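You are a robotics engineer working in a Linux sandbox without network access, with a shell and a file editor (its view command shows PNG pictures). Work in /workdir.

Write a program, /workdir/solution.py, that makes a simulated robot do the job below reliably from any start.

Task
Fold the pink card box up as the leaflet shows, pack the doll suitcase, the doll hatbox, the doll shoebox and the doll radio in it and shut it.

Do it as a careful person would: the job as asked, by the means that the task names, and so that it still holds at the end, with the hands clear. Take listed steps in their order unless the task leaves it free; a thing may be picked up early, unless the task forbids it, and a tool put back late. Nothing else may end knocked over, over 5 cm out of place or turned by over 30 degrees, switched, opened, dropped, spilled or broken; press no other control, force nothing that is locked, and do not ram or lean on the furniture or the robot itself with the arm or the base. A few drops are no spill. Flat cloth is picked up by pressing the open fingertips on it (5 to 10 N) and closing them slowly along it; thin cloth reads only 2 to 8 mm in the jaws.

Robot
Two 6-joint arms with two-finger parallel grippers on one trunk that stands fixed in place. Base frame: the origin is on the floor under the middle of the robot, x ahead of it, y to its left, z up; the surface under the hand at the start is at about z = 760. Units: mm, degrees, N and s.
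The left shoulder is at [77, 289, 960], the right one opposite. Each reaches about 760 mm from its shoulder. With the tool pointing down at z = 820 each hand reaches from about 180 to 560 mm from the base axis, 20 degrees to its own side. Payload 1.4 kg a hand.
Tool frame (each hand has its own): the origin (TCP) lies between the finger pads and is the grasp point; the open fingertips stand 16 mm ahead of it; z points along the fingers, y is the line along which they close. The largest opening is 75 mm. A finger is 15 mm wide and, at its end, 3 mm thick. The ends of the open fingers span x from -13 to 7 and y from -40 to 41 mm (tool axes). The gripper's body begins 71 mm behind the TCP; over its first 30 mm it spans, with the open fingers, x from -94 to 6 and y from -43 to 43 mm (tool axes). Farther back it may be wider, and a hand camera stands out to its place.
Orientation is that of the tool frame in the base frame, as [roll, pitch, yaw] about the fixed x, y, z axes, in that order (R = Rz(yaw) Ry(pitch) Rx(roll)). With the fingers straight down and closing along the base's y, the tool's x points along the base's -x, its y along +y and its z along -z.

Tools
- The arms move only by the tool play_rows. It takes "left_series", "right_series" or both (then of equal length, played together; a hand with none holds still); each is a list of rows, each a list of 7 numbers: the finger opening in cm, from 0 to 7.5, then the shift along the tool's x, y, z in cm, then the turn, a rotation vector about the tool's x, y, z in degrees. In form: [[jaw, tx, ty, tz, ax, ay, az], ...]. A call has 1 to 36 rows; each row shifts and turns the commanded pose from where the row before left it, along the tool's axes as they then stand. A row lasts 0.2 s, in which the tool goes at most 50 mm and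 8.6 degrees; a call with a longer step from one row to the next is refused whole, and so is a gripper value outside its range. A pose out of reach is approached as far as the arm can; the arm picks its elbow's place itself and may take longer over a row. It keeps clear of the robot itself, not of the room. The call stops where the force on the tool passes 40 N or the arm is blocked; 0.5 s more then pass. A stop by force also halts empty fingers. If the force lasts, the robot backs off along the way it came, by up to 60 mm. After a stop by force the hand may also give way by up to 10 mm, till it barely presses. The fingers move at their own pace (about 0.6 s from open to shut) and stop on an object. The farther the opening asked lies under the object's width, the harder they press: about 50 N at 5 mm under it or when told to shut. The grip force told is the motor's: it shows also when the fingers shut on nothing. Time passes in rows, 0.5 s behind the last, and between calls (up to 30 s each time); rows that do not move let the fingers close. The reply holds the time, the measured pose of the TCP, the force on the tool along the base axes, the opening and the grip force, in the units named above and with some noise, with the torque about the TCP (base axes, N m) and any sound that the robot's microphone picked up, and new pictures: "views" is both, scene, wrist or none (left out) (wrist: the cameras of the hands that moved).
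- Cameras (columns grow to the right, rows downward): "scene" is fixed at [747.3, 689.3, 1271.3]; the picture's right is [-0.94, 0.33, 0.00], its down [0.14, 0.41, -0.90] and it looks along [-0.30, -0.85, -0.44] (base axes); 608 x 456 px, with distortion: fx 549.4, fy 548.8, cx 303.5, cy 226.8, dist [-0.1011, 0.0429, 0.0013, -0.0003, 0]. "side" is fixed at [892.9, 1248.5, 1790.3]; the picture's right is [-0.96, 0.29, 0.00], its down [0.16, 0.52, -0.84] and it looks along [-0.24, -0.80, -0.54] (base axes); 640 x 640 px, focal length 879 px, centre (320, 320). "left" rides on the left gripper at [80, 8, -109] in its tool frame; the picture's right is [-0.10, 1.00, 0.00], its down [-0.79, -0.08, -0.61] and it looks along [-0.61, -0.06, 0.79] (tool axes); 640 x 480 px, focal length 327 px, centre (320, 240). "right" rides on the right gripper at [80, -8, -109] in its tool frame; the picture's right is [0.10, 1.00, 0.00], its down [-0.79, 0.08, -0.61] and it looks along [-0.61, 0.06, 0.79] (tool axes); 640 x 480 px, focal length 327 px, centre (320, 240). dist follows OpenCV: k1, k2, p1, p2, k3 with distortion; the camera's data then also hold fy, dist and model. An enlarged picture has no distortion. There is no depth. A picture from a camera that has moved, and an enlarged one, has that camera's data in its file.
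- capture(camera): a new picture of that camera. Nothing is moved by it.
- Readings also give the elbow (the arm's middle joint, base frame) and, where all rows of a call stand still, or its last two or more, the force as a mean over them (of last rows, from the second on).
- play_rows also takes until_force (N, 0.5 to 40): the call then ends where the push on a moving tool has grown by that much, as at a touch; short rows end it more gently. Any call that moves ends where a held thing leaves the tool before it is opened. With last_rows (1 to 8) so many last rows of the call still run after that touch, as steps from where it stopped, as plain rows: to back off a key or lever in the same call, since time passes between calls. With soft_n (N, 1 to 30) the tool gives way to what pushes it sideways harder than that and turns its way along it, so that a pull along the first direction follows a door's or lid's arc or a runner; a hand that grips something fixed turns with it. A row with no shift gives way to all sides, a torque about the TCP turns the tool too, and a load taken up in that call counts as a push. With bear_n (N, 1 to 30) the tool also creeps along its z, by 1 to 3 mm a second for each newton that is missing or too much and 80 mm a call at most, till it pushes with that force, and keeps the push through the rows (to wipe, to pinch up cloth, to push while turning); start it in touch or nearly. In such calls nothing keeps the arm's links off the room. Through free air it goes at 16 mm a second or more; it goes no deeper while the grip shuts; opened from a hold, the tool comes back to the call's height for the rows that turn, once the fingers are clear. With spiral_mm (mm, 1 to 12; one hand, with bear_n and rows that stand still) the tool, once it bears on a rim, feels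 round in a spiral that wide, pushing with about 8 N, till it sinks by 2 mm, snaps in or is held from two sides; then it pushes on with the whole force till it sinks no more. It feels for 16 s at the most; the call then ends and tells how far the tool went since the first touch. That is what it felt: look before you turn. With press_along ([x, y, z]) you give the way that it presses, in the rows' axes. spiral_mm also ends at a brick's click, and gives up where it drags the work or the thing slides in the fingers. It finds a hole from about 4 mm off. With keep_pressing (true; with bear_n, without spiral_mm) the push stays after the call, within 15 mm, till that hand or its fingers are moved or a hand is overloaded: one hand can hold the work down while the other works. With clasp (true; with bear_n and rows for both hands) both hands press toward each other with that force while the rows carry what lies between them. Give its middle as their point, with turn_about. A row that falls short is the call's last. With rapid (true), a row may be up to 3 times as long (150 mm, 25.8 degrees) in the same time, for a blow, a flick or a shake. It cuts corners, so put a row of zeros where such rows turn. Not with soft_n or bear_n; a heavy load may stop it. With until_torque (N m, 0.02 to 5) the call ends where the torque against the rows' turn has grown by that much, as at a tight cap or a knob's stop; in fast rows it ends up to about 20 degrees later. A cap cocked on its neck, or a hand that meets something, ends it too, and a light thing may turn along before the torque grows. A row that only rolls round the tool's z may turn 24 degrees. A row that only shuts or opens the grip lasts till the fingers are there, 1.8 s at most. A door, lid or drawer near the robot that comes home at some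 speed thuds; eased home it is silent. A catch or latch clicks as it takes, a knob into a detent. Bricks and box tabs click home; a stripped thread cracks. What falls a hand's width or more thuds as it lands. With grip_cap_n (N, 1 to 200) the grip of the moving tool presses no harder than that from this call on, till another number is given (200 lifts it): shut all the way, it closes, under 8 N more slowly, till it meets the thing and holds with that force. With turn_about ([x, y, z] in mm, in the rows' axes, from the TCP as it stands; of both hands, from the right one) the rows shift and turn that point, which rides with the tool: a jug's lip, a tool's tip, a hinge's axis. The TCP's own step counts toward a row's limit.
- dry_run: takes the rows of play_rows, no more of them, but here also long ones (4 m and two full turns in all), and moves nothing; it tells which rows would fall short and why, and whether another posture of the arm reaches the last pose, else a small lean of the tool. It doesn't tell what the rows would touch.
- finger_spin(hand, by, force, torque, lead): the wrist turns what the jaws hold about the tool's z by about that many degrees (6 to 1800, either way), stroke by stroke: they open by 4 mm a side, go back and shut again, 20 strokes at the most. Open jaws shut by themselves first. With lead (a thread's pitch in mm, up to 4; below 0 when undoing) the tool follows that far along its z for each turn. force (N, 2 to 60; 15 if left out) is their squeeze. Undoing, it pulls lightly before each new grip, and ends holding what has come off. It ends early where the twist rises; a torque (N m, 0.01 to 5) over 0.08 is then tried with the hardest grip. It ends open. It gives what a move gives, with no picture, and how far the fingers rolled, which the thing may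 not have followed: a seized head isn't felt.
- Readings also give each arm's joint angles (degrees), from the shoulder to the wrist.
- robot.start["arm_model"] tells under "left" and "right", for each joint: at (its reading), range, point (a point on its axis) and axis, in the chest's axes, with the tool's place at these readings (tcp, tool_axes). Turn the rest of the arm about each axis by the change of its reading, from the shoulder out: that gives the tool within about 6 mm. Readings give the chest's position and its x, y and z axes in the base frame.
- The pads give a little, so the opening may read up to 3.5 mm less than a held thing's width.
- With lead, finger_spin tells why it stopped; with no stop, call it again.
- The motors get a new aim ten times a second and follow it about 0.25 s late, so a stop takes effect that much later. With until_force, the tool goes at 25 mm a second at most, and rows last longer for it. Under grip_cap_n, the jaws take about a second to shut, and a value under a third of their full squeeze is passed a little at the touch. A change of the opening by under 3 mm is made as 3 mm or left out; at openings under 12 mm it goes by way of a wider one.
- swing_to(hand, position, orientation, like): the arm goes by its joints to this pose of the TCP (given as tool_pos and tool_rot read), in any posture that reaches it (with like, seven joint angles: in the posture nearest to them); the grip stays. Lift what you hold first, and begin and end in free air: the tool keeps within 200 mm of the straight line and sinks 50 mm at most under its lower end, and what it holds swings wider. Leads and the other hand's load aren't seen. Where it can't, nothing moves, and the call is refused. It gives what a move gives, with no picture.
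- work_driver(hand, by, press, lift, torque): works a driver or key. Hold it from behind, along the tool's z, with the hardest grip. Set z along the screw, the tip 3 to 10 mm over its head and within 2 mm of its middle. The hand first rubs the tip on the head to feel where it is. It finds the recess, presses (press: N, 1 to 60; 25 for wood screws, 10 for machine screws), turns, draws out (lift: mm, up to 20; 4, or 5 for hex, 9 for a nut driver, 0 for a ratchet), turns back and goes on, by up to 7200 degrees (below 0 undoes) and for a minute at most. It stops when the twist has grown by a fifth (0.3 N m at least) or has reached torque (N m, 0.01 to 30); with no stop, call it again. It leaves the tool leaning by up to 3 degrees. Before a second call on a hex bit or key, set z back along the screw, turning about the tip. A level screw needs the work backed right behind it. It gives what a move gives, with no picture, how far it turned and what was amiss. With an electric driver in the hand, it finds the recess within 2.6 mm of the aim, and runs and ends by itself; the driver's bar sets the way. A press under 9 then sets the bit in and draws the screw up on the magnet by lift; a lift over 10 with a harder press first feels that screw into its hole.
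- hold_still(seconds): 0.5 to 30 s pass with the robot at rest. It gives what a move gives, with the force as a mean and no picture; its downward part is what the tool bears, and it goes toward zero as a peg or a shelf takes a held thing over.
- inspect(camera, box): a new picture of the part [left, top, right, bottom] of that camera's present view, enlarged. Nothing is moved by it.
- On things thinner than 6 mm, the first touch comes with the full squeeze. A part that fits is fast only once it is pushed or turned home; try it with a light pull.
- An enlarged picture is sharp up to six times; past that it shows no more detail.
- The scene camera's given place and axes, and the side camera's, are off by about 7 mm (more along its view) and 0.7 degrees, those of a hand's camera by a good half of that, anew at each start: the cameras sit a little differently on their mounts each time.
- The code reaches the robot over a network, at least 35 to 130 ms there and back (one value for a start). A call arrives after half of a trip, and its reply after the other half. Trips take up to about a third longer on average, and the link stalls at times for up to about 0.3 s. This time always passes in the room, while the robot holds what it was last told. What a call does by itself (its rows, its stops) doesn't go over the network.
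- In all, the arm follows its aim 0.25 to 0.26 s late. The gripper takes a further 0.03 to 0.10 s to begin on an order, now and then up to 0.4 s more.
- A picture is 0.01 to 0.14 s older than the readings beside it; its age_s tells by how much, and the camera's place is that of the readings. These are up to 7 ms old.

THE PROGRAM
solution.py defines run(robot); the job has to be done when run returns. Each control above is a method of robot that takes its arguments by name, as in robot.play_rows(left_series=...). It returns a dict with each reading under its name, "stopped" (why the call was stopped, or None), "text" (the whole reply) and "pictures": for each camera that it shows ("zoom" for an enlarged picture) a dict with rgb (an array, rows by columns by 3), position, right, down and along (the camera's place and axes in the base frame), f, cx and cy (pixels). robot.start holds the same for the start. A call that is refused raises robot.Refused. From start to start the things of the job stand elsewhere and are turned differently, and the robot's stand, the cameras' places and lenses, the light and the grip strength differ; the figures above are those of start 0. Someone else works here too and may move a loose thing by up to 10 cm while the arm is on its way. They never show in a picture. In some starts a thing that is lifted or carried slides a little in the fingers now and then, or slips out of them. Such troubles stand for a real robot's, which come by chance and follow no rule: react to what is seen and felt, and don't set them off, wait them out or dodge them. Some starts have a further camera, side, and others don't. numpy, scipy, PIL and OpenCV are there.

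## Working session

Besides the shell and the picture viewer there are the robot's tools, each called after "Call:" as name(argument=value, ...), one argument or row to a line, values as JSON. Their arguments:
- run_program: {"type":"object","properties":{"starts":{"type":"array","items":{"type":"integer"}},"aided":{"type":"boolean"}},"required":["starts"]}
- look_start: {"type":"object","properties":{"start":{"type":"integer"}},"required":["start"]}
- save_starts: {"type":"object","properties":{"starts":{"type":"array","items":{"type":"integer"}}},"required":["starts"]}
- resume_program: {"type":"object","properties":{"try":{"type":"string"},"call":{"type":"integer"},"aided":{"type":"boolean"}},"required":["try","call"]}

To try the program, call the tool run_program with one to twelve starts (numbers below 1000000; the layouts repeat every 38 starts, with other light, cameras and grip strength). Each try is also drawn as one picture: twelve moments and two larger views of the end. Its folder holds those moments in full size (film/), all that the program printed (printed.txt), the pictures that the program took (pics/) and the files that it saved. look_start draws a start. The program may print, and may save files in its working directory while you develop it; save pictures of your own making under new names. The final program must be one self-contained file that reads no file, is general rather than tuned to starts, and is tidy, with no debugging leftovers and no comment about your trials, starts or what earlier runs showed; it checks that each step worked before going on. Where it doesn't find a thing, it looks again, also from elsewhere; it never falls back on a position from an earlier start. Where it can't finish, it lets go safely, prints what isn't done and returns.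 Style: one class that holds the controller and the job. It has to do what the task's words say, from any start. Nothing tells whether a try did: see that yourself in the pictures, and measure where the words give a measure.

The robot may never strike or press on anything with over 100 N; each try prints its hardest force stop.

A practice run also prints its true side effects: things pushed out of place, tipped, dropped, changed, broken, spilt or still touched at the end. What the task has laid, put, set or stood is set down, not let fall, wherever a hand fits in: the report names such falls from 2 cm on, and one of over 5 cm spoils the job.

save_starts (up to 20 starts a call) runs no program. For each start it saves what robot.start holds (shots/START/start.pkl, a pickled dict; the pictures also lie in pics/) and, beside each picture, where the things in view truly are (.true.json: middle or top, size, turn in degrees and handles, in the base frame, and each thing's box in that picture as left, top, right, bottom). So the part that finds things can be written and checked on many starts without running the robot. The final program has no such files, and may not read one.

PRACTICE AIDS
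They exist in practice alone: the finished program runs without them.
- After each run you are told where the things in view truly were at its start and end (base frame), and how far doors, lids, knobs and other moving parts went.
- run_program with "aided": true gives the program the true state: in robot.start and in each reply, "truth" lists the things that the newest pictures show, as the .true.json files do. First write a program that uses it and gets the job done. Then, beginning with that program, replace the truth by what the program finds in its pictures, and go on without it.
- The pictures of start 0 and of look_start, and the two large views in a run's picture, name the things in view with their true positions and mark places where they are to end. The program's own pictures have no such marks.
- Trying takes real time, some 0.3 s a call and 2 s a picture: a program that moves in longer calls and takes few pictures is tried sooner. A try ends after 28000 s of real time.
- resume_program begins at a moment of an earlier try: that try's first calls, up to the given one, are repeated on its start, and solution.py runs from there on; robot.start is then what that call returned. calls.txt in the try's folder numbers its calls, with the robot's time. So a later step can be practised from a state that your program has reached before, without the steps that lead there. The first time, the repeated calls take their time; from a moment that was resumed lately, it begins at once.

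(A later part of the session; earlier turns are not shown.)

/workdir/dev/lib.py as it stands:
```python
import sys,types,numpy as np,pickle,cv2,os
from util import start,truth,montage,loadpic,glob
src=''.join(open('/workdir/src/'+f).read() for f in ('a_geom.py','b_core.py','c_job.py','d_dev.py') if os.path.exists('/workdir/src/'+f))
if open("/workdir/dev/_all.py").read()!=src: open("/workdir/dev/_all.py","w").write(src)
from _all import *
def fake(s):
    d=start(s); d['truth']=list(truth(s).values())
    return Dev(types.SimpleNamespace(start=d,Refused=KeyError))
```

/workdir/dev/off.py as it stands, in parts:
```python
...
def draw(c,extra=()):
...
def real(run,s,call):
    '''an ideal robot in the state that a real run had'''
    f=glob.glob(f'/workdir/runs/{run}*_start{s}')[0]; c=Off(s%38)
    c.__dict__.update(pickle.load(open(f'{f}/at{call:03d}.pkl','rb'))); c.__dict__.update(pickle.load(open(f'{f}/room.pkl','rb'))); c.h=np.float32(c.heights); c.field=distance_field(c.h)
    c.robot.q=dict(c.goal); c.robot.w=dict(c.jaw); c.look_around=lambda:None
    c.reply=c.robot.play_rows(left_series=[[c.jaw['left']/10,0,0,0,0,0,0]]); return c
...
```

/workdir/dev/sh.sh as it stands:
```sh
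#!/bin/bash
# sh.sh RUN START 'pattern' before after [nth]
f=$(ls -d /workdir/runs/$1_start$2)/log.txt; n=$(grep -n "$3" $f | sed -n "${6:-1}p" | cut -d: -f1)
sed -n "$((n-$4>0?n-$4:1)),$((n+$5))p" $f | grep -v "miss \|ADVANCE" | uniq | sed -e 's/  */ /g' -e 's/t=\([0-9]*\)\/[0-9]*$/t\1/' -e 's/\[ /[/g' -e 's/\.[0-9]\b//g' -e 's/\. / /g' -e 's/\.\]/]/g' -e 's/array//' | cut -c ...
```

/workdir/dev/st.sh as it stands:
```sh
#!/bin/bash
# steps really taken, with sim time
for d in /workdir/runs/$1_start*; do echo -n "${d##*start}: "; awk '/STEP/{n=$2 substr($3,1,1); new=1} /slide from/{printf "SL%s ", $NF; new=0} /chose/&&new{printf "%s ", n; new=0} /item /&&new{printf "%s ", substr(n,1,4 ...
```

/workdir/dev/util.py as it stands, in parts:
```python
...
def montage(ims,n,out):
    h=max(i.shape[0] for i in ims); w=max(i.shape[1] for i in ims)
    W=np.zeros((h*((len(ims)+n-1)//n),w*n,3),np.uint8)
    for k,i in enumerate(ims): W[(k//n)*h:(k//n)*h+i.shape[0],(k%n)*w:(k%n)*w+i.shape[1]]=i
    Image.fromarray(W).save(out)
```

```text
truly, parts that move: pink card box inner wall turns from 90 (shut) to 0 (open) degrees: -0 at the start, -0 to 109.6 on the way, 98.6 at the end; pink card box left front ear turns from 90 (shut) to 0 (open) degrees: -0 at the start, -75.8 to 172 on the way, 89.6 at the end; pink card box wall top turns from 90 (shut) to 0 (open) degrees: -0 at the start, -0 to 97.4 on the way, 80.5 at the end; pink card box front wall turns from 90 (shut) to 0 (open) degrees: -0 at the start, -0.1 to 91.4 on the way, 89.5 at the end; pink card box left side turns from 90 (shut) to 0 (open) degrees: 0 at the start, 0 to 161.4 on the way, 91 at the end; pink card box right front ear turns from 90 (shut) to 0 (open) degrees: -0 at the start, -78.9 to 172 on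 the way, 89.6 at the end; pink card box right side turns from 90 (shut) to 0 (open) degrees: 0 at the start, 0 to 161.6 on the way, 91.3 at the end; pink card box left back ear turns from 90 (shut) to 0 (open) degrees: 0 at the start, -78.9 to 162.6 on the way, 88.3 at the end

start 56: the program ran to its end; ended at 1577 s after 1084 calls; force stops 0; side effects: none; picture: runs/081_start56/film.png
truly, at the start (base frame, mm): pink card box middle [280.0, -192.0, 761.0], turned -135.0 degrees; doll suitcase middle [634.0, 100.0, 773.0], turned 164.0 degrees; pink card box inside top [282.0, -194.0, 763.0], turned -135.0 degrees; doll hatbox middle [547.0, 129.0, 773.0], turned 160.0 degrees; doll shoebox middle [604.0, 20.0, 773.0], turned 153.0 degrees; doll radio middle [518.0, 52.0, 772.0], turned 166.0 degrees; pink card box back wall middle [348.0, -260.0, 761.0], turned to -0.0 degrees (shut 90.0, open 0.0); pink card box left back ear middle [433.0, -174.0, 761.0], turned to 0.0 degrees (shut 90.0, open 0.0); pink card box left side middle [366.0, -107.0, 761.0], turned to 0.0 degrees (shut 90.0, open 0.0); pink card box lid middle [412.0, -324.0, 761.0], turned to -0.0 degrees (shut 90.0, open 0.0); pink card box front wall middle [213.0, -125.0, 761.0], turned to -0.0 degrees (shut 90.0, open 0.0); pink card box left lid wing middle [492.0, -248.0, 761.0], turned to 0.0 degrees (shut 90.0, open 0.0); pink card box left front ear middle [297.0, -38.0, 761.0], turned to -0.0 degrees (shut 90.0, open 0.0); pink card box right back ear middle [263.0, -345.0, 761.0], turned to 0.0 degrees (shut 90.0, open 0.0); pink card box right side middle [195.0, -278.0, 761.0], turned to 0.0 degrees (shut 90.0, open 0.0); pink card box wall top middle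 [193.0, -105.0, 761.0], turned to -0.0 degrees (shut 90.0, open 0.0)
truly, at the end (base frame, mm): pink card box middle [366.0, -126.0, 761.0], turned 176.0 degrees; doll suitcase middle [319.0, -108.0, 772.0], turned 71.0 degrees; pink card box inside top [366.0, -128.0, 763.0], turned 176.0 degrees; doll hatbox middle [406.0, -107.0, 772.0], turned 100.0 degrees; doll shoebox middle [414.0, -155.0, 772.0], turned 98.0 degrees; doll radio middle [365.0, -151.0, 771.0], turned 103.0 degrees; red dress doll right leg middle [274.0, -545.0, 858.0], turned to 66.0 degrees (shut 0.0, open 90.0); red dress doll right arm middle [282.0, -574.0, 876.0], turned to 45.5 degrees (shut 0.0, open 170.0); red dress doll left leg middle [278.0, -544.0, 837.0], turned to 25.0 degrees (shut 0.0, open 90.0); red dress doll middle [284.0, -579.0, 858.0], turned -141.0 degrees; toy swing middle [282.0, -565.0, 865.0], turned -125.0 degrees; red dress doll head middle [288.0, -599.0, 870.0], turned to 0.3 degrees (shut 0.0, open 50.0); swing seat middle [280.0, -554.0, 829.0], turned to 5.1 degrees (shut 0.0, open 45.0); pink card box right back ear middle [293.0, -190.0, 785.0], turned to 90.1 degrees (shut 90.0, open 0.0); pink card box back wall middle [361.0, -199.0, 786.0], turned to 87.5 degrees (shut 90.0, open 0.0); pink card box lid middle [365.0, -133.0, 808.0], turned to 93.9 degrees (shut 90.0, open 0.0)
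truly, parts that move: pink card box back wall turns from 90 (shut) to 0 (open) degrees: -0 at the start, -1.4 to 90.6 on the way, 87.5 at the end; pink card box left back ear turns from 90 (shut) to 0 (open) degrees: 0 at the start, -78.9 to 172 on the way, 89.9 at the end; pink card box left side turns from 90 (shut) to 0 (open) degrees: 0 at the start, 0 to 161.5 on the way, 91.1 at the end; pink card box lid turns from 90 (shut) to 0 (open) degrees: -0 at the start, -2.8 to 95.3 on the way, 93.9 at the end; pink card box front wall turns from 90 (shut) to 0 (open) degrees: -0 at the start, -0 to 90.8 on the way, 89.5 at the end; pink card box left lid wing turns from 90 (shut) to 0 (open) degrees: 0 at the start, 0 to 172 on the way, 96.5 at the end; pink card box left front ear turns from 90 (shut) to 0 (open) degrees: -0 at the start, -78.9 to 172 on the way, 89.6 at the end; pink card box right back ear turns from 90 (shut) to 0 (open) degrees: 0 at the start, -53.1 to 172 on the way, 90.1 at the end
the box is folded, packed and shut
t=1576 real 2664 cpu 310

start 57: the program ran to its end; ended at 2143 s after 1410 calls; force stops 0; side effects: none; picture: runs/081_start57/film.png
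truly, at the start (base frame, mm): pink card box middle [339.0, -216.0, 761.0], turned -120.0 degrees; doll suitcase middle [564.0, 72.0, 773.0], turned -44.0 degrees; pink card box inside top [340.0, -217.0, 763.0], turned -120.0 degrees; doll hatbox middle [628.0, 6.0, 773.0], turned -48.0 degrees; doll shoebox middle [628.0, 129.0, 773.0], turned -55.0 degrees; doll radio middle [689.0, 60.0, 772.0], turned -42.0 degrees; pink card box front wall middle [256.0, -167.0, 761.0], turned to -0.0 degrees (shut 90.0, open 0.0); pink card box wall top middle [232.0, -154.0, 761.0], turned to -0.0 degrees (shut 90.0, open 0.0); pink card box inner wall middle [209.0, -140.0, 761.0], turned to -0.0 degrees (shut 90.0, open 0.0); pink card box left front ear middle [315.0, -62.0, 761.0], turned to -0.0 degrees (shut 90.0, open 0.0); pink card box left side middle [400.0, -111.0, 761.0], turned to 0.0 degrees (shut 90.0, open 0.0); pink card box right front ear middle [194.0, -271.0, 761.0], turned to -0.0 degrees (shut 90.0, open 0.0); pink card box right side middle [278.0, -320.0, 761.0], turned to 0.0 degrees (shut 90.0, open 0.0); pink card box back wall middle [421.0, -264.0, 761.0], turned to -0.0 degrees (shut 90.0, open 0.0); pink card box left back ear middle [482.0, -160.0, 761.0], turned to 0.0 degrees (shut 90.0, open 0.0); pink card box right back ear middle [360.0, -368.0, 761.0], turned to 0.0 degrees (shut 90.0, open 0.0)
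truly, at the end (base frame, mm): pink card box middle [420.0, -124.0, 761.0], turned -170.0 degrees; doll suitcase middle [370.0, -110.0, 772.0], turned -81.0 degrees; pink card box inside top [420.0, -126.0, 763.0], turned -170.0 degrees; doll hatbox middle [476.0, -137.0, 772.0], turned -51.0 degrees; doll shoebox middle [383.0, -167.0, 772.0], turned -175.0 degrees; doll radio middle [405.0, -109.0, 789.0], turned -98.0 degrees; red dress doll right leg middle [345.0, -545.0, 858.0], turned to 66.0 degrees (shut 0.0, open 90.0); red dress doll right arm middle [353.0, -574.0, 876.0], turned to 45.5 degrees (shut 0.0, open 170.0); red dress doll left leg middle [349.0, -544.0, 837.0], turned to 25.0 degrees (shut 0.0, open 90.0); red dress doll middle [355.0, -579.0, 858.0], turned -141.0 degrees; toy swing middle [353.0, -565.0, 865.0], turned -125.0 degrees; swing seat middle [351.0, -554.0, 829.0], turned to 5.1 degrees (shut 0.0, open 45.0); red dress doll head middle [359.0, -599.0, 870.0], turned to 0.3 degrees (shut 0.0, open 50.0); pink card box right back ear middle [364.0, -203.0, 785.0], turned to 89.5 degrees (shut 90.0, open 0.0); pink card box right lid wing middle [331.0, -143.0, 798.0], turned to 94.8 degrees (shut 90.0, open 0.0); pink card box right side middle [325.0, -141.0, 786.0], turned to 91.6 degrees (shut 90.0, open 0.0)
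truly, parts that move: pink card box front wall turns from 90 (shut) to 0 (open) degrees: -0 at the start, -0 to 90.8 on the way, 89.5 at the end; pink card box wall top turns from 90 (shut) to 0 (open) degrees: -0 at the start, -0 to 97.4 on the way, 80.9 at the end; pink card box inner wall turns from 90 (shut) to 0 (open) degrees: -0 at the start, -0 to 109.1 on the way, 98.2 at the end; pink card box left front ear turns from 90 (shut) to 0 (open) degrees: -0 at the start, -78.9 to 172 on the way, 89.6 at the end; pink card box left side turns from 90 (shut) to 0 (open) degrees: 0 at the start, 0 to 161.7 on the way, 91.6 at the end; pink card box right front ear turns from 90 (shut) to 0 (open) degrees: -0 at the start, -78.9 to 172 on the way, 89.6 at the end; pink card box right side turns from 90 (shut) to 0 (open) degrees: 0 at the start, 0 to 161.6 on the way, 91.6 at the end; pink card box back wall turns from 90 (shut) to 0 (open) degrees: -0 at the start, -1.3 to 90.6 on the way, 86.9 at the end
the left arm was stopped: stopped in row 9 (left hand): the held thing left the tool; the commanded pose is now the measured one
the radio has moved
the radio has moved
the radio has moved
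the lid did not come right
not done: lid
t=2143 real 3351 cpu 458

start 58: the program ran to its end; ended at 1488 s after 847 calls; force stops 0; side effects: none; picture: runs/081_start58/film.png
truly, at the start (base frame, mm): pink card box middle [492.0, -173.0, 761.0], turned -115.0 degrees; doll suitcase middle [424.0, 80.0, 773.0], turned 13.0 degrees; pink card box inside top [493.0, -173.0, 763.0], turned -115.0 degrees; doll hatbox middle [514.0, 99.0, 773.0], turned 9.0 degrees; doll shoebox middle [410.0, 165.0, 773.0], turned 2.0 degrees; doll radio middle [501.0, 180.0, 772.0], turned 15.0 degrees; pink card box inner wall middle [356.0, -108.0, 761.0], turned to -0.0 degrees (shut 90.0, open 0.0); pink card box wall top middle [380.0, -120.0, 761.0], turned to -0.0 degrees (shut 90.0, open 0.0); pink card box front wall middle [405.0, -132.0, 761.0], turned to -0.0 degrees (shut 90.0, open 0.0); pink card box right front ear middle [352.0, -240.0, 761.0], turned to -0.0 degrees (shut 90.0, open 0.0); small white tray middle [462.0, 132.0, 765.0], turned 9.0 degrees; pink card box left front ear middle [455.0, -22.0, 761.0], turned to -0.0 degrees (shut 90.0, open 0.0); pink card box right side middle [440.0, -282.0, 761.0], turned to 0.0 degrees (shut 90.0, open 0.0); pink card box left side middle [543.0, -64.0, 761.0], turned to 0.0 degrees (shut 90.0, open 0.0); pink card box back wall middle [578.0, -214.0, 761.0], turned to -0.0 degrees (shut 90.0, open 0.0); pink card box right back ear middle [526.0, -322.0, 761.0], turned to 0.0 degrees (shut 90.0, open 0.0)
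truly, at the end (base frame, mm): pink card box middle [589.0, -265.0, 762.0], turned 46.0 degrees; doll suitcase middle [424.0, 80.0, 773.0], turned 13.0 degrees; pink card box inside top [588.0, -264.0, 763.0], turned 46.0 degrees; doll hatbox middle [514.0, 99.0, 773.0], turned 9.0 degrees; doll shoebox middle [410.0, 165.0, 773.0], turned 2.0 degrees; doll radio middle [501.0, 180.0, 772.0], turned 15.0 degrees; pink card box left lid wing middle [391.0, -197.0, 779.0], turned to 97.0 degrees (shut 90.0, open 0.0); pink card box left back ear middle [493.0, -268.0, 785.0], turned to 92.6 degrees (shut 90.0, open 0.0); pink card box left side middle [522.0, -334.0, 786.0], turned to 90.7 degrees (shut 90.0, open 0.0); pink card box lid flap middle [401.0, -80.0, 777.0], turned to 54.3 degrees (shut 90.0, open 0.0); pink card box lid middle [456.0, -135.0, 762.0], turned to 0.0 degrees (shut 90.0, open 0.0); pink card box back wall middle [521.0, -198.0, 762.0], turned to -0.0 degrees (shut 90.0, open 0.0)
truly, parts that move: pink card box inner wall turns from 90 (shut) to 0 (open) degrees: -0 at the start, -0 to 110.6 on the way, 99 at the end; pink card box wall top turns from 90 (shut) to 0 (open) degrees: -0 at the start, -0 to 97.2 on the way, 80 at the end; pink card box front wall turns from 90 (shut) to 0 (open) degrees: -0 at the start, -0 to 90.8 on the way, 89.5 at the end; pink card box right front ear turns from 90 (shut) to 0 (open) degrees: -0 at the start, -78.9 to 172 on the way, 89.6 at the end; pink card box left front ear turns from 90 (shut) to 0 (open) degrees: -0 at the start, -78.9 to 172 on the way, 89.6 at the end; pink card box right side turns from 90 (shut) to 0 (open) degrees: 0 at the start, 0 to 161.6 on the way, 90.2 at the end;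 pink card box left side turns from 90 (shut) to 0 (open) degrees: 0 at the start, 0 to 161.7 on the way, 90.7 at the end; pink card box back wall turns from 90 (shut) to 0 (open) degrees: -0 at the start, -2.5 to 0.9 on the way, -0 at the end
the left arm would fall short: row 12 (row 12: the arm can't take that pose from this posture; short by 6.0 mm and 0.0 degrees; no clear posture reaches the last pose from here; it does with the tool turned by [-14.0, -1.0, -5.0] degrees about the base axes)
the left arm would fall short: row 1 (row 1: the arm can't take that pose from this posture; short by 7.0 mm and 1.0 degrees; another posture of the arm reaches the last pose)
the left arm would fall short: row 1 (row 1: the arm can't take that pose from this posture; short by 7.0 mm and 1.0 degrees; another posture of the arm reaches the last pose)
the left arm would fall short: row 3, 4, 6 (row 3: the arm would meet the other arm; short by 34.0 mm and 6.0 degrees; no clear posture reaches the last pose from here; it does with the tool turned by [-3.0, -12.0, 8.0] degrees about the base axes)
the box has no place where the arms reach it
the box has no place where the arms reach it
the box has no place where the arms reach it
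the box has no place where the arms reach it
the box has no place where the arms reach it
the box has no place where the arms reach it
the box has no place where the arms reach it
too much goes wrong
not done: back wall, suitcase, hatbox, shoebox, radio, lid
t=1488 real 3154 cpu 906

start 59: the program ran to its end; ended at 491 s after 304 calls; force stops 0; side effects: none; picture: runs/081_start59/film.png
truly, at the start (base frame, mm): pink card box middle [314.0, -246.0, 761.0], turned -159.0 degrees; doll suitcase middle [469.0, 117.0, 773.0], turned -125.0 degrees; pink card box inside top [315.0, -247.0, 763.0], turned -159.0 degrees; doll hatbox middle [414.0, 43.0, 773.0], turned -129.0 degrees; doll shoebox middle [536.0, 63.0, 773.0], turned -136.0 degrees; doll radio middle [478.0, -8.0, 772.0], turned -123.0 degrees; pink card box front wall middle [280.0, -156.0, 761.0], turned to -0.0 degrees (shut 90.0, open 0.0); pink card box left side middle [427.0, -202.0, 761.0], turned to 0.0 degrees (shut 90.0, open 0.0); pink card box wall top middle [270.0, -130.0, 761.0], turned to -0.0 degrees (shut 90.0, open 0.0); pink card box back wall middle [349.0, -335.0, 761.0], turned to -0.0 degrees (shut 90.0, open 0.0); pink card box left front ear middle [392.0, -111.0, 761.0], turned to -0.0 degrees (shut 90.0, open 0.0); pink card box inner wall middle [261.0, -105.0, 761.0], turned to 0.0 degrees (shut 90.0, open 0.0); pink card box right side middle [202.0, -289.0, 761.0], turned to 0.0 degrees (shut 90.0, open 0.0); pink card box left back ear middle [461.0, -291.0, 761.0], turned to 0.0 degrees (shut 90.0, open 0.0); pink card box right front ear middle [167.0, -198.0, 761.0], turned to -0.0 degrees (shut 90.0, open 0.0); pink card box right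 back ear middle [236.0, -377.0, 761.0], turned to 0.0 degrees (shut 90.0, open 0.0)
truly, at the end (base frame, mm): pink card box middle [283.0, -264.0, 762.0], turned -149.0 degrees; doll suitcase middle [469.0, 117.0, 773.0], turned -125.0 degrees; pink card box inside top [284.0, -266.0, 763.0], turned -149.0 degrees; doll hatbox middle [414.0, 43.0, 773.0], turned -129.0 degrees; doll shoebox middle [536.0, 63.0, 773.0], turned -136.0 degrees; doll radio middle [478.0, -8.0, 772.0], turned -123.0 degrees; pink card box back wall middle [333.0, -346.0, 762.0], turned to 0.0 degrees (shut 90.0, open 0.0); red dress doll right leg middle [239.0, -580.0, 858.0], turned to 66.0 degrees (shut 0.0, open 90.0); pink card box right back ear middle [229.0, -408.0, 762.0], turned to 0.1 degrees (shut 90.0, open 0.0); red dress doll right arm middle [247.0, -610.0, 876.0], turned to 45.5 degrees (shut 0.0, open 170.0); pink card box right side middle [180.0, -327.0, 762.0], turned to 0.1 degrees (shut 90.0, open 0.0); red dress doll left leg middle [243.0, -580.0, 837.0], turned to 25.0 degrees (shut 0.0, open 90.0); pink card box lid middle [379.0, -424.0, 762.0], turned to -0.0 degrees (shut 90.0, open 0.0); red dress doll middle [249.0, -614.0, 858.0], turned -141.0 degrees; toy swing middle [247.0, -601.0, 865.0], turned -125.0 degrees; pink card box right lid wing middle [287.0, -483.0, 762.0], turned to 0.0 degrees (shut 90.0, open 0.0)
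truly, parts that move: pink card box front wall turns from 90 (shut) to 0 (open) degrees: -0 at the start, -0 to 0.1 on the way, 0.1 at the end; pink card box left side turns from 90 (shut) to 0 (open) degrees: 0 at the start, 0 to 12.4 on the way, 0.5 at the end; pink card box wall top turns from 90 (shut) to 0 (open) degrees: -0 at the start, -0 to -0 on the way, -0 at the end; pink card box back wall turns from 90 (shut) to 0 (open) degrees: -0 at the start, -0 to -0 on the way, 0 at the end; pink card box left front ear turns from 90 (shut) to 0 (open) degrees: -0 at the start, -0 to -0 on the way, 0 at the end; pink card box inner wall turns from 90 (shut) to 0 (open) degrees: 0 at the start, 0 to 0 on the way, -0 at the end; pink card box right side turns from 90 (shut) to 0 (open) degrees: 0 at the start, 0 to 0.1 on the way, 0.1 at the end; pink card box left back ear turns from 90 (shut) to 0 (open) degrees: 0 at the start, 0 to 0 on the way, 0 at the end
the sideL ajar did not come right
not done: sideL ajar, sideR ajar, sideL, sideR, rearL, rearR, earL, earR, front ajar, front wall, wingL ajar, wingR ajar, flap ajar, wingL, wingR, flap, back wall, suitcase, hatbox, shoebox, radio, lid
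t=491 real 948 cpu 117

start 61: the program ran to its end; ended at 1716 s after 1184 calls; force stops 0; side effects: none; picture: runs/081_start61/film.png
truly, at the start (base frame, mm): pink card box middle [280.0, -190.0, 761.0], turned -115.0 degrees; doll suitcase middle [483.0, 164.0, 773.0], turned -121.0 degrees; pink card box inside top [282.0, -191.0, 763.0], turned -115.0 degrees; doll hatbox middle [433.0, 86.0, 773.0], turned -125.0 degrees; doll shoebox middle [553.0, 115.0, 773.0], turned -132.0 degrees; doll radio middle [501.0, 39.0, 772.0], turned -119.0 degrees; pink card box left side middle [331.0, -81.0, 761.0], turned to 0.0 degrees (shut 90.0, open 0.0); pink card box left back ear middle [417.0, -122.0, 761.0], turned to 0.0 degrees (shut 90.0, open 0.0); pink card box left front ear middle [243.0, -40.0, 761.0], turned to -0.0 degrees (shut 90.0, open 0.0); pink card box back wall middle [367.0, -231.0, 761.0], turned to -0.0 degrees (shut 90.0, open 0.0); pink card box front wall middle [193.0, -150.0, 761.0], turned to -0.0 degrees (shut 90.0, open 0.0); pink card box wall top middle [169.0, -138.0, 761.0], turned to -0.0 degrees (shut 90.0, open 0.0); pink card box inner wall middle [144.0, -127.0, 761.0], turned to 0.0 degrees (shut 90.0, open 0.0); pink card box left lid wing middle [498.0, -171.0, 761.0], turned to 0.0 degrees (shut 90.0, open 0.0); pink card box right side middle [229.0, -300.0, 761.0], turned to 0.0 degrees (shut 90.0, open 0.0); pink card box lid middle [449.0, -269.0, 761.0], turned to 0.0 degrees (shut 90.0, open 0.0)
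truly, at the end (base frame, mm): pink card box middle [356.0, -145.0, 761.0], turned 17.0 degrees; doll suitcase middle [316.0, -151.0, 772.0], turned -44.0 degrees; pink card box inside top [356.0, -143.0, 763.0], turned 17.0 degrees; doll hatbox middle [406.0, -149.0, 772.0], turned 27.0 degrees; doll shoebox middle [385.0, -94.0, 772.0], turned 22.0 degrees; doll radio middle [355.0, -189.0, 771.0], turned 23.0 degrees; red dress doll right arm middle [282.0, -504.0, 876.0], turned to 45.5 degrees (shut 0.0, open 170.0); red dress doll right leg middle [275.0, -474.0, 858.0], turned to 66.0 degrees (shut 0.0, open 90.0); red dress doll middle [284.0, -508.0, 858.0], turned -141.0 degrees; red dress doll left leg middle [278.0, -474.0, 837.0], turned to 25.0 degrees (shut 0.0, open 90.0); red dress doll head middle [288.0, -529.0, 870.0], turned to 0.3 degrees (shut 0.0, open 50.0); toy swing middle [283.0, -495.0, 865.0], turned -125.0 degrees; swing seat middle [280.0, -483.0, 829.0], turned to 5.1 degrees (shut 0.0, open 45.0); pink card box wall top middle [376.0, -210.0, 810.0], turned to 85.2 degrees (shut 90.0, open 0.0); pink card box left front ear middle [312.0, -229.0, 785.0], turned to 89.6 degrees (shut 90.0, open 0.0); pink card box lid flap middle [373.0, -202.0, 802.0], turned to 90.4 degrees (shut 90.0, open 0.0)
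truly, parts that move: pink card box left side turns from 90 (shut) to 0 (open) degrees: 0 at the start, 0 to 161.7 on the way, 91.6 at the end; pink card box left back ear turns from 90 (shut) to 0 (open) degrees: 0 at the start, -78.9 to 172 on the way, 90.2 at the end; pink card box left front ear turns from 90 (shut) to 0 (open) degrees: -0 at the start, -78.9 to 172 on the way, 89.6 at the end; pink card box back wall turns from 90 (shut) to 0 (open) degrees: -0 at the start, -2.7 to 90.6 on the way, 87 at the end; pink card box front wall turns from 90 (shut) to 0 (open) degrees: -0 at the start, -0.3 to 90.8 on the way, 89.4 at the end; pink card box wall top turns from 90 (shut) to 0 (open) degrees: -0 at the start, -1 to 97.4 on the way, 85.2 at the end; pink card box inner wall turns from 90 (shut) to 0 (open) degrees: 0 at the start, -0.7 to 109.8 on the way, 94 at the end; pink card box left lid wing turns from 90 (shut) to 0 (open) degrees: 0 at the start, 0 to 172 on the way, 94.2 at the end
the fingers missed the hatbox
the box is folded, packed and shut
t=1716 real 2952 cpu 390

start 62: the program ran to its end; ended at 1874 s after 1240 calls; force stops 0; side effects: none; picture: runs/081_start62/film.png
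truly, at the start (base frame, mm): pink card box middle [368.0, -271.0, 761.0], turned -128.0 degrees; doll suitcase middle [544.0, -11.0, 773.0], turned 2.0 degrees; pink card box inside top [369.0, -272.0, 763.0], turned -128.0 degrees; doll hatbox middle [636.0, -10.0, 773.0], turned -2.0 degrees; doll shoebox middle [547.0, 75.0, 773.0], turned -9.0 degrees; doll radio middle [639.0, 72.0, 772.0], turned 4.0 degrees; pink card box front wall middle [293.0, -212.0, 761.0], turned to -0.0 degrees (shut 90.0, open 0.0); pink card box wall top middle [271.0, -195.0, 761.0], turned to -0.0 degrees (shut 90.0, open 0.0); pink card box inner wall middle [250.0, -178.0, 761.0], turned to 0.0 degrees (shut 90.0, open 0.0); pink card box left front ear middle [366.0, -116.0, 761.0], turned to -0.0 degrees (shut 90.0, open 0.0); pink card box right front ear middle [217.0, -306.0, 761.0], turned to -0.0 degrees (shut 90.0, open 0.0); pink card box left side middle [443.0, -176.0, 761.0], turned to 0.0 degrees (shut 90.0, open 0.0); pink card box right side middle [293.0, -366.0, 761.0], turned to 0.0 degrees (shut 90.0, open 0.0); pink card box back wall middle [443.0, -330.0, 761.0], turned to -0.0 degrees (shut 90.0, open 0.0); pink card box left back ear middle [517.0, -235.0, 761.0], turned to 0.0 degrees (shut 90.0, open 0.0); pink card box right back ear middle [368.0, -425.0, 761.0], turned to 0.0 degrees (shut 90.0, open 0.0)
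truly, at the end (base frame, mm): pink card box middle [397.0, -158.0, 761.0], turned 156.0 degrees; doll suitcase middle [354.0, -131.0, 772.0], turned 81.0 degrees; pink card box inside top [396.0, -160.0, 763.0], turned 156.0 degrees; doll hatbox middle [433.0, -192.0, 772.0], turned -111.0 degrees; doll shoebox middle [447.0, -143.0, 772.0], turned -24.0 degrees; doll radio middle [356.0, -122.0, 789.0], turned -100.0 degrees; pink card box back wall middle [368.0, -225.0, 786.0], turned to 87.6 degrees (shut 90.0, open 0.0); red dress doll right leg middle [310.0, -580.0, 858.0], turned to 66.0 degrees (shut 0.0, open 90.0); pink card box right back ear middle [306.0, -193.0, 786.0], turned to 90.3 degrees (shut 90.0, open 0.0); red dress doll right arm middle [317.0, -610.0, 876.0], turned to 45.5 degrees (shut 0.0, open 170.0); pink card box lid middle [394.0, -165.0, 807.0], turned to 94.7 degrees (shut 90.0, open 0.0); pink card box left back ear middle [433.0, -248.0, 785.0], turned to 90.3 degrees (shut 90.0, open 0.0); red dress doll left leg middle [314.0, -580.0, 837.0], turned to 25.0 degrees (shut 0.0, open 90.0); red dress doll middle [320.0, -614.0, 858.0], turned -141.0 degrees; toy swing middle [318.0, -601.0, 865.0], turned -125.0 degrees; swing seat middle [315.0, -589.0, 829.0], turned to 5.1 degrees (shut 0.0, open 45.0)
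truly, parts that move: pink card box front wall turns from 90 (shut) to 0 (open) degrees: -0 at the start, -0 to 90.8 on the way, 89.5 at the end; pink card box wall top turns from 90 (shut) to 0 (open) degrees: -0 at the start, -0 to 92.3 on the way, 78.1 at the end; pink card box inner wall turns from 90 (shut) to 0 (open) degrees: 0 at the start, 0 to 108.9 on the way, 100.8 at the end; pink card box left front ear turns from 90 (shut) to 0 (open) degrees: -0 at the start, -78.9 to 172 on the way, 89.6 at the end; pink card box right front ear turns from 90 (shut) to 0 (open) degrees: -0 at the start, -78.9 to 172 on the way, 89.6 at the end; pink card box left side turns from 90 (shut) to 0 (open) degrees: 0 at the start, 0 to 161.3 on the way, 90.9 at the end; pink card box right side turns from 90 (shut) to 0 (open) degrees: 0 at the start, 0 to 161.6 on the way, 89.7 at the end; pink card box back wall turns from 90 (shut) to 0 (open) degrees: -0 at the start, -1.7 to 90.6 on the way, 87.6 at the end
the right arm was stopped: stopped in row 26 (right hand): the arm was blocked; the commanded pose is now the measured one
the right arm would fall short: row 24 (row 24: the arm would meet the other arm; short by 5.0 mm and 0.0 degrees; no clear posture reaches the last pose from here; it does with the tool turned by [-3.0, 15.0, 0.0] degrees about the base axes)
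the box is folded, packed and shut
t=1874 real 3214 cpu 443

start 64: the program ran to its end; ended at 1601 s after 1107 calls; force stops 0; side effects: none; picture: runs/081_start64/film.png
truly, at the start (base frame, mm): pink card box middle [280.0, -182.0, 761.0], turned -124.0 degrees; doll suitcase middle [559.0, 60.0, 773.0], turned 35.0 degrees; pink card box inside top [281.0, -183.0, 763.0], turned -124.0 degrees; doll hatbox middle [636.0, 110.0, 773.0], turned 31.0 degrees; doll shoebox middle [515.0, 134.0, 773.0], turned 24.0 degrees; doll radio middle [595.0, 181.0, 772.0], turned 37.0 degrees; pink card box left side middle [347.0, -82.0, 761.0], turned to 0.0 degrees (shut 90.0, open 0.0); pink card box front wall middle [201.0, -128.0, 761.0], turned to -0.0 degrees (shut 90.0, open 0.0); pink card box back wall middle [360.0, -235.0, 761.0], turned to -0.0 degrees (shut 90.0, open 0.0); pink card box wall top middle [178.0, -113.0, 761.0], turned to -0.0 degrees (shut 90.0, open 0.0); pink card box left front ear middle [267.0, -27.0, 761.0], turned to -0.0 degrees (shut 90.0, open 0.0); pink card box left back ear middle [426.0, -135.0, 761.0], turned to 0.0 degrees (shut 90.0, open 0.0); pink card box inner wall middle [156.0, -98.0, 761.0], turned to 0.0 degrees (shut 90.0, open 0.0); pink card box right side middle [213.0, -282.0, 761.0], turned to 0.0 degrees (shut 90.0, open 0.0); pink card box right front ear middle [132.0, -227.0, 761.0], turned to -0.0 degrees (shut 90.0, open 0.0); pink card box right back ear middle [292.0, -335.0, 761.0], turned to 0.0 degrees (shut 90.0, open 0.0)
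truly, at the end (base frame, mm): pink card box middle [361.0, -37.0, 761.0], turned 180.0 degrees; doll suitcase middle [305.0, -25.0, 772.0], turned -82.0 degrees; pink card box inside top [361.0, -38.0, 763.0], turned 180.0 degrees; doll hatbox middle [408.0, -63.0, 772.0], turned -32.0 degrees; doll shoebox middle [407.0, -11.0, 772.0], turned -7.0 degrees; doll radio middle [320.0, -76.0, 771.0], turned 1.0 degrees; red dress doll right arm middle [282.0, -504.0, 876.0], turned to 45.5 degrees (shut 0.0, open 170.0); red dress doll right leg middle [275.0, -474.0, 858.0], turned to 66.0 degrees (shut 0.0, open 90.0); red dress doll middle [284.0, -508.0, 858.0], turned -141.0 degrees; red dress doll head middle [288.0, -529.0, 870.0], turned to 0.3 degrees (shut 0.0, open 50.0); red dress doll left leg middle [278.0, -474.0, 837.0], turned to 25.0 degrees (shut 0.0, open 90.0); toy swing middle [283.0, -495.0, 865.0], turned -125.0 degrees; red dress doll left arm middle [269.0, -514.0, 849.0], turned to 44.2 degrees (shut 0.0, open 170.0); swing seat middle [280.0, -483.0, 829.0], turned to 5.1 degrees (shut 0.0, open 45.0); pink card box right back ear middle [291.0, -104.0, 785.0], turned to 90.0 degrees (shut 90.0, open 0.0); pink card box back wall middle [360.0, -109.0, 786.0], turned to 87.5 degrees (shut 90.0, open 0.0)
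truly, parts that move: pink card box left side turns from 90 (shut) to 0 (open) degrees: 0 at the start, 0 to 161.6 on the way, 91 at the end; pink card box front wall turns from 90 (shut) to 0 (open) degrees: -0 at the start, -0 to 91 on the way, 89.4 at the end; pink card box back wall turns from 90 (shut) to 0 (open) degrees: -0 at the start, -1.5 to 90.6 on the way, 87.5 at the end; pink card box wall top turns from 90 (shut) to 0 (open) degrees: -0 at the start, -0 to 98.2 on the way, 84.8 at the end; pink card box left front ear turns from 90 (shut) to 0 (open) degrees: -0 at the start, -78.9 to 172 on the way, 89.6 at the end; pink card box left back ear turns from 90 (shut) to 0 (open) degrees: 0 at the start, -78.9 to 172 on the way, 89.7 at the end; pink card box inner wall turns from 90 (shut) to 0 (open) degrees: 0 at the start, 0 to 109.7 on the way, 94.3 at the end; pink card box right side turns from 90 (shut) to 0 (open) degrees: 0 at the start, 0 to 161.8 on the way, 91.3 at the end
the box is folded, packed and shut
t=1601 real 2738 cpu 350

start 87: the program ran to its end; ended at 1206 s after 722 calls; force stops 0; side effects: tie was pushed out of place; picture: runs/081_start87/film.png
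truly, at the start (base frame, mm): pink card box middle [263.0, -172.0, 761.0], turned -161.0 degrees; doll suitcase middle [465.0, 8.0, 773.0], turned 46.0 degrees; pink card box inside top [264.0, -174.0, 763.0], turned -161.0 degrees; doll hatbox middle [531.0, 72.0, 773.0], turned 42.0 degrees; doll shoebox middle [407.0, 72.0, 773.0], turned 35.0 degrees; doll radio middle [476.0, 133.0, 772.0], turned 48.0 degrees; pink card box left side middle [377.0, -133.0, 761.0], turned to 0.0 degrees (shut 90.0, open 0.0); pink card box front wall middle [232.0, -82.0, 761.0], turned to -0.0 degrees (shut 90.0, open 0.0); pink card box back wall middle [294.0, -263.0, 761.0], turned to -0.0 degrees (shut 90.0, open 0.0); pink card box left front ear middle [346.0, -41.0, 761.0], turned to -0.0 degrees (shut 90.0, open 0.0); pink card box wall top middle [223.0, -56.0, 761.0], turned to -0.0 degrees (shut 90.0, open 0.0); pink card box left back ear middle [408.0, -224.0, 761.0], turned to 0.0 degrees (shut 90.0, open 0.0); pink card box inner wall middle [215.0, -31.0, 761.0], turned to 0.0 degrees (shut 90.0, open 0.0); pink card box right side middle [149.0, -212.0, 761.0], turned to 0.0 degrees (shut 90.0, open 0.0); twist tie middle [474.0, -173.0, 764.0], turned -135.0 degrees; pink card box right front ear middle [118.0, -119.0, 761.0], turned to -0.0 degrees (shut 90.0, open 0.0)
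truly, at the end (base frame, mm): pink card box middle [331.0, -151.0, 764.0], turned -154.0 degrees; doll suitcase middle [465.0, 8.0, 773.0], turned 46.0 degrees; pink card box inside top [331.0, -152.0, 766.0], turned -154.0 degrees; doll hatbox middle [531.0, 72.0, 773.0], turned 42.0 degrees; doll shoebox middle [407.0, 72.0, 773.0], turned 35.0 degrees; doll radio middle [476.0, 133.0, 772.0], turned 48.0 degrees; pink card box right back ear middle [279.0, -281.0, 786.0], turned to -15.1 degrees (shut 90.0, open 0.0); red dress doll right leg middle [204.0, -545.0, 858.0], turned to 66.0 degrees (shut 0.0, open 90.0); red dress doll right arm middle [211.0, -574.0, 876.0], turned to 45.5 degrees (shut 0.0, open 170.0); red dress doll left leg middle [208.0, -544.0, 837.0], turned to 25.0 degrees (shut 0.0, open 90.0); pink card box right lid wing middle [315.0, -369.0, 764.0], turned to 1.3 degrees (shut 90.0, open 0.0); red dress doll middle [214.0, -579.0, 858.0], turned -141.0 degrees; toy swing middle [212.0, -565.0, 865.0], turned -125.0 degrees; red dress doll head middle [217.0, -599.0, 870.0], turned to 0.3 degrees (shut 0.0, open 50.0); pink card box right side middle [244.0, -193.0, 786.0], turned to 92.5 degrees (shut 90.0, open 0.0); swing seat middle [209.0, -554.0, 829.0], turned to 5.1 degrees (shut 0.0, open 45.0)
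truly, parts that move: pink card box left side turns from 90 (shut) to 0 (open) degrees: 0 at the start, 0 to 161.5 on the way, 78.1 at the end; pink card box front wall turns from 90 (shut) to 0 (open) degrees: -0 at the start, -0 to 1.5 on the way, 0.9 at the end; pink card box back wall turns from 90 (shut) to 0 (open) degrees: -0 at the start, -0 to 15 on the way, 1.7 at the end; pink card box left front ear turns from 90 (shut) to 0 (open) degrees: -0 at the start, -78.9 to 172 on the way, 94.6 at the end; pink card box wall top turns from 90 (shut) to 0 (open) degrees: -0 at the start, -0 to 1.1 on the way, 0.9 at the end; pink card box left back ear turns from 90 (shut) to 0 (open) degrees: 0 at the start, -78.9 to 0 on the way, -21.4 at the end; pink card box inner wall turns from 90 (shut) to 0 (open) degrees: 0 at the start, 0 to 0.8 on the way, 0.7 at the end; pink card box right side turns from 90 (shut) to 0 (open) degrees: 0 at the start, 0 to 160.9 on the way, 92.5 at the end
the box has no place where the arms reach it
the rearL did not come right
not done: rearL, rearR, earR, front ajar, front wall, wingL ajar, wingR ajar, flap ajar, wingL, wingR, flap, back wall, suitcase, hatbox, shoebox, radio, lid
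t=1206 real 2135 cpu 308
```

```bash
cd /workdir/dev; ./st.sh 081; tail -n 3 /workdir/runs/081_start54/log.txt | cut -c1-200; tail -n 5 /workdir/runs/081_start54/printed.txt; cat /workdir/runs/081_start54/calls.txt | tail -n 2 | cut -c1-200; free -m; cat off.py | sed -n 80,140p
```

```text
52: sideLa sideL SL2 sideRa [412] sideR rearL rearR earL earR SL1 fronta frontw [800] wingRa SL18 wingR wingLa wingL flapa flap SL14 backw [1208] suitcase hatbox shoebox radio SL2 lid 
53: sideLa sideL sideRa [402] sideR rearL !left_arm_would rearL rearR earL earR fronta SL5 frontw wingLa [811] wingRa SL19 wingL wingR flapa flap SL14 [1201] SL3 backw !box_has_no*10 
54: sideLa sideL sideRa sideR [402] rearL rearR earL earR rearR SL15 rearL*2 SL13 fronta [816] SL15 frontw wingLa wingL flapa flap SL11 wingRa [1204] SL3 wingR 
56: sideLa sideL SL3 [406] sideRa sideR rearL rearR earL earR fronta frontw wingLa [804] wingRa SL19 wingL wingR flapa flap SL21 [1204] backw suitcase hatbox shoebox radio lid 
57: sideLa sideRa sideLa [401] sideL SL4 sideR rearL rearR earL earR fronta [808] SL8 frontw SL5 wingLa wingRa SL21 wingL [1210] wingR flapa flap SL14 SL1 backw suitcase !left_arm_was suitcase [1609] hatbox shoebox radio !radio_has_moved radio !radio_has_moved radio !radio_has_moved radio*2 lid*2 [2013] lid*3 
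58: sideLa sideL sideRa [408] sideR rearR earL earR SL9 rearL fronta frontw !left_arm_would SL18 !left_arm_would SL10 !left_arm_would SL10 [880] wingRa wingR flapa flap !left_arm_would SL4 wingLa wingL [1200] flap !box_has_no*7 
59: sideLa*4 [408] sideLa 
61: sideLa sideL SL2 sideRa [403] SL1 sideR rearL rearR earL SL2 earR fronta frontw [811] wingRa SL14 wingR wingLa flapa flap SL4 wingL [1206] SL20 backw suitcase hatbox !fingers_missed_the hatbox shoebox radio SL18 lid [1608] 
62: sideLa sideL sideRa sideR [400] rearL rearR earL earR rearL SL5 fronta SL1 frontw [803] wingLa wingRa SL21 !right_arm_was SL5 wingL [1200] wingR !right_arm_would wingR flapa flap SL21 backw suitcase hatbox [1603] shoebox radio SL7 lid 
64: sideLa sideL SL5 sideRa [429] sideR rearL rearR earL earR fronta frontw wingRa [807] wingR SL17 wingLa wingL flapa flap SL18 SL3 [1204] backw suitcase hatbox shoebox radio SL2 lid 
87: sideLa sideL SL8 [417] SL1*2 sideRa !box_has_no SL1*2 sideR rearL rearR earL [814] rearL rearR rearL rearR rearL rearR rearL rearR 
      STEP back wall
      STEP back wall
888 r unpin tip [-45.3 211.3  35.8] err [-1.7  0.1  1.3] F [-0.4 -0.7 -0.2] w 0.0  t=1292/2333
887 1289.1 s dry_run
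888 1291.9 s play_rows
               total        used        free      shared  buff/cache   available
Mem:            3984         368        3024          13         836        3615
Swap:              0           0           0
        fr=c.shape()
        for k,n in enumerate(NAMES):
            o=PANELS[n][3]@fr[0][k][:,:2].T+fr[1][k]; cv2.polylines(im,[px(in_room(np.array([pose]),o)[0])],True,col,1)
    for n,p in c.items.items(): cv2.polylines(im,[px(item_points(n,p))],True,(255,255,0),1)
    for h in SIDE: cv2.circle(im,px(arm_foot(h)).tolist(),5,(255,0,0),-1)
    im=im[570:0:-1,780:90:-1].copy(); cv2.putText(im,str(c.s),(2,22),0,.8,(255,255,255)); return im
def real(run,s,call):
    '''an ideal robot in the state that a real run had'''
    f=glob.glob(f'/workdir/runs/{run}*_start{s}')[0]; c=Off(s%38)
    c.__dict__.update(pickle.load(open(f'{f}/at{call:03d}.pkl','rb'))); c.__dict__.update(pickle.load(open(f'{f}/room.pkl','rb'))); c.h=np.float32(c.heights); c.field=distance_field(c.h)
    c.robot.q=dict(c.goal); c.robot.w=dict(c.jaw); c.look_around=lambda:None
    c.reply=c.robot.play_rows(left_series=[[c.jaw['left']/10,0,0,0,0,0,0]]); return c
def whyway(c):
    def bring(ends,margin=10):
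        try: return BoxJob.bring(c,ends,margin)
        except Trouble:
            for h,(q,j) in ends.items():
                for tag,qq,jj in (('start',c.reading(h),c.jaw[h]),('end',q,j)):
                    g=c.gaps(h,qq,max(j,c.jaw[h])); print('   way',h,tag,qq.round(),{k:round(float(v)) for k,v in g.items() if v<15})
            raise
    c.bring=bring
if __name__=='__main__':
    for s in map(int,sys.argv[1:]):
        c=Off(s); print('== layout',s,c.x[BOX],flush=True)
        try: c.work()
        except Exception: print(traceback.format_exc()[-1200:])
        pickle.dump((c.x,c.items,c.log),open(f'/tmp/off{s}.pkl','wb'))
```

```bash
cd /workdir/dev; for s in 53 54 58 59 87; do ls /workdir/runs/081_start$s/at*.pkl | sed 's/.*at//;s/.pkl//' | sort -n | tr '\n' ' '; echo; done; cat > v1.py <<'E'
from off import *
ims=[]
for a in sys.argv[2:]:
    s,call=map(int,a.split(':')); c=real(sys.argv[1],s,call); ims.append(draw(c))
montage(ims,2,'/workdir/m1.png')
E
```

```text
173 202 234 267 301 311 334 365 392 420 450 470 529 561 590 614 647 678 713 759 785 803 828 854 872 893 911 929 947 965 983 1004 
171 202 234 265 297 326 356 385 416 443 467 494 508 534 562 584 645 675 706 736 773 811 839 857 886 
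178 209 241 276 310 326 355 380 402 425 459 522 528 534 559 587 621 655 684 702 736 765 808 823 827 831 835 839 843 
175 206 224 245 271 291 
170 201 242 266 286 306 334 347 367 387 432 460 485 510 537 562 587 615 640 668 695 714 
```

```bash
cd /workdir/dev; python v1.py 081 53:1004 54:886 58:843 87:266
```

```text
(no output)
```

View /workdir/m1.png

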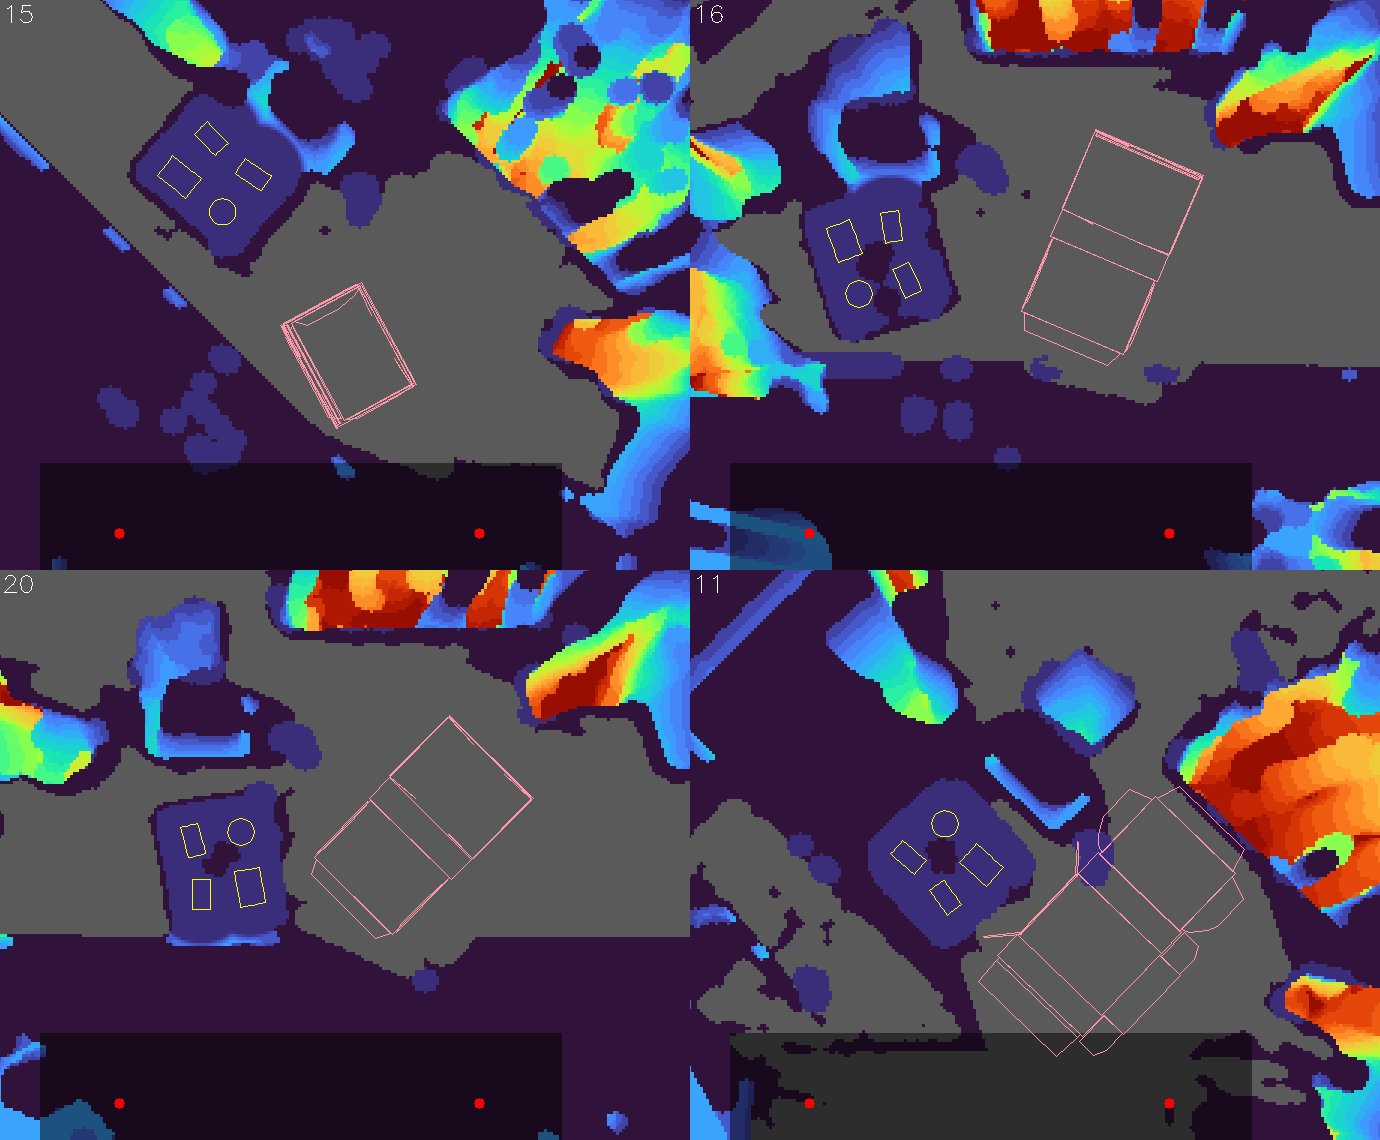

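```bash
cd /workdir/dev; ./sh.sh 081 53 'TROUBLE the box has no' 32 4 | grep -v STEP; grep " look " /workdir/runs/081_start53/log.txt | tail -n 12 | cut -c1-150
```

```text
793 r take tip [96 5 17] err [-0 0 -2] F [-0 0 1] w 36 t1225
796 r slide tip [134 48 16] err [1 0 -3] F [0 -1 -0] w 2 box [355 -83 -152] t1229
799 r let_go tip [96 6 62] err [0 -0 -2] F [1 -0 -0] w 36 t1232
 look 53 n4 q30 off [0 -0 0] 
 chose right q [19 49 80 46 96 -99] lean 8 at [-90 184 26] hold (([23, -3 , 18]), 44) 1s
 look 54 n4 q41 off [0 -0 0] 
813 l lead tip [23 2 11] err [-1 -0 -0] F [0 -0 1 ] w 0 t1253
815 l pin tip [25 -6 -3] err [0 -9 -5] F [0 -1 18] w 0 t1255
817 r take tip [-91 186 10] err [0 0 -1] F [-0 0 1] w 36 t1257
820 r break_back tip [-92 60 103] err [-0 10 4] F [2 3 0] w 3 back=88 wingL=91 t1266
822 r break_back tip [-92 132 87] err [-1 -0 1] F [-3 -1 1] w 3 back=45 lid=11 wingL=93 t1269
825 r let_go tip [-87 120 126] err [1 0 -2] F [-0 -0 -0] w 35 back=33 lid=-0 t1273
 look 55 n3 q32 off [1 0 0] back:80/33 lid:97/-0 
830 l unpin tip [24 5 35 ] err [-2 1 -0] F [0 0 -2] w 0 t1288
TROUBLE the box has no place where the arms reach it
832 l withdraw tip [23 10 40] err [-1 0 0] F [-0 0 0] w 0 t1307
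834 l withdraw tip [21 -6 117] err [-0 0 -0] F [0 -0 -1] w 0 t1311
 look 56 n4 q18 off [-0 0 0] back:79/33 lid:97/-0 
 look 57 n8 q24 off [-0 0 0] back:81/33 lid:97/-0 flap:60/54 
   look 64 n8 q23  off [0.9 0.7 0.2] back:80/33 lid:99/-0 flap:60/54 wingL:75/93 
   look 65 n4 q16  off [ 0.2 -0.2  0.2] back:82/33 lid:98/-0 flap:61/54 wingL:75/93 
   look 66 n8 q24  off [ 0.2 -0.4  0.1] back:81/33 lid:98/-0 flap:59/54 wingR:83/97 wingL:73/93 
   look 67 n4 q16  off [ 0.2 -0.4  0.1] back:81/33 lid:98/-0 flap:59/54 wingR:83/97 wingL:73/93 
   look 68 n8 q23  off [ 0.3 -0.7  0.2] back:81/33 lid:98/-0 flap:59/54 wingR:82/97 wingL:73/93 
   look 69 n4 q15  off [ 0.3 -0.5  0.2] back:81/33 lid:98/-0 flap:59/54 wingR:82/97 wingL:73/93 
   look 70 n8 q24  off [ 0.3 -0.5  0.2] back:81/33 lid:98/-0 flap:59/54 wingR:82/97 wingL:73/93 
   look 71 n4 q14  off [ 0.3 -0.4  0.2] back:81/33 lid:98/-0 flap:60/54 wingR:82/97 wingL:73/93 
   look 72 n8 q25  off [ 0.3 -0.3  0.2] back:83/33 lid:98/-0 flap:63/54 wingR:83/97 wingL:77/93 
   look 73 n4 q15  off [1.  0.7 0.2] back:86/33 lid:98/-0 flap:65/54 wingR:83/97 wingL:77/93 
   look 74 n8 q23 ['wingL'] off [ 0.3 -0.7  0.2] back:84/33 lid:95/-0 flap:64/54 wingR:82/97 wingL:108/93 
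   look 75 n9 q25 ['wingL'] off [ 0.3 -0.5  0.2] back:84/33 lid:95/-0 flap:64/54 wingR:82/97 wingL:116/93 
```

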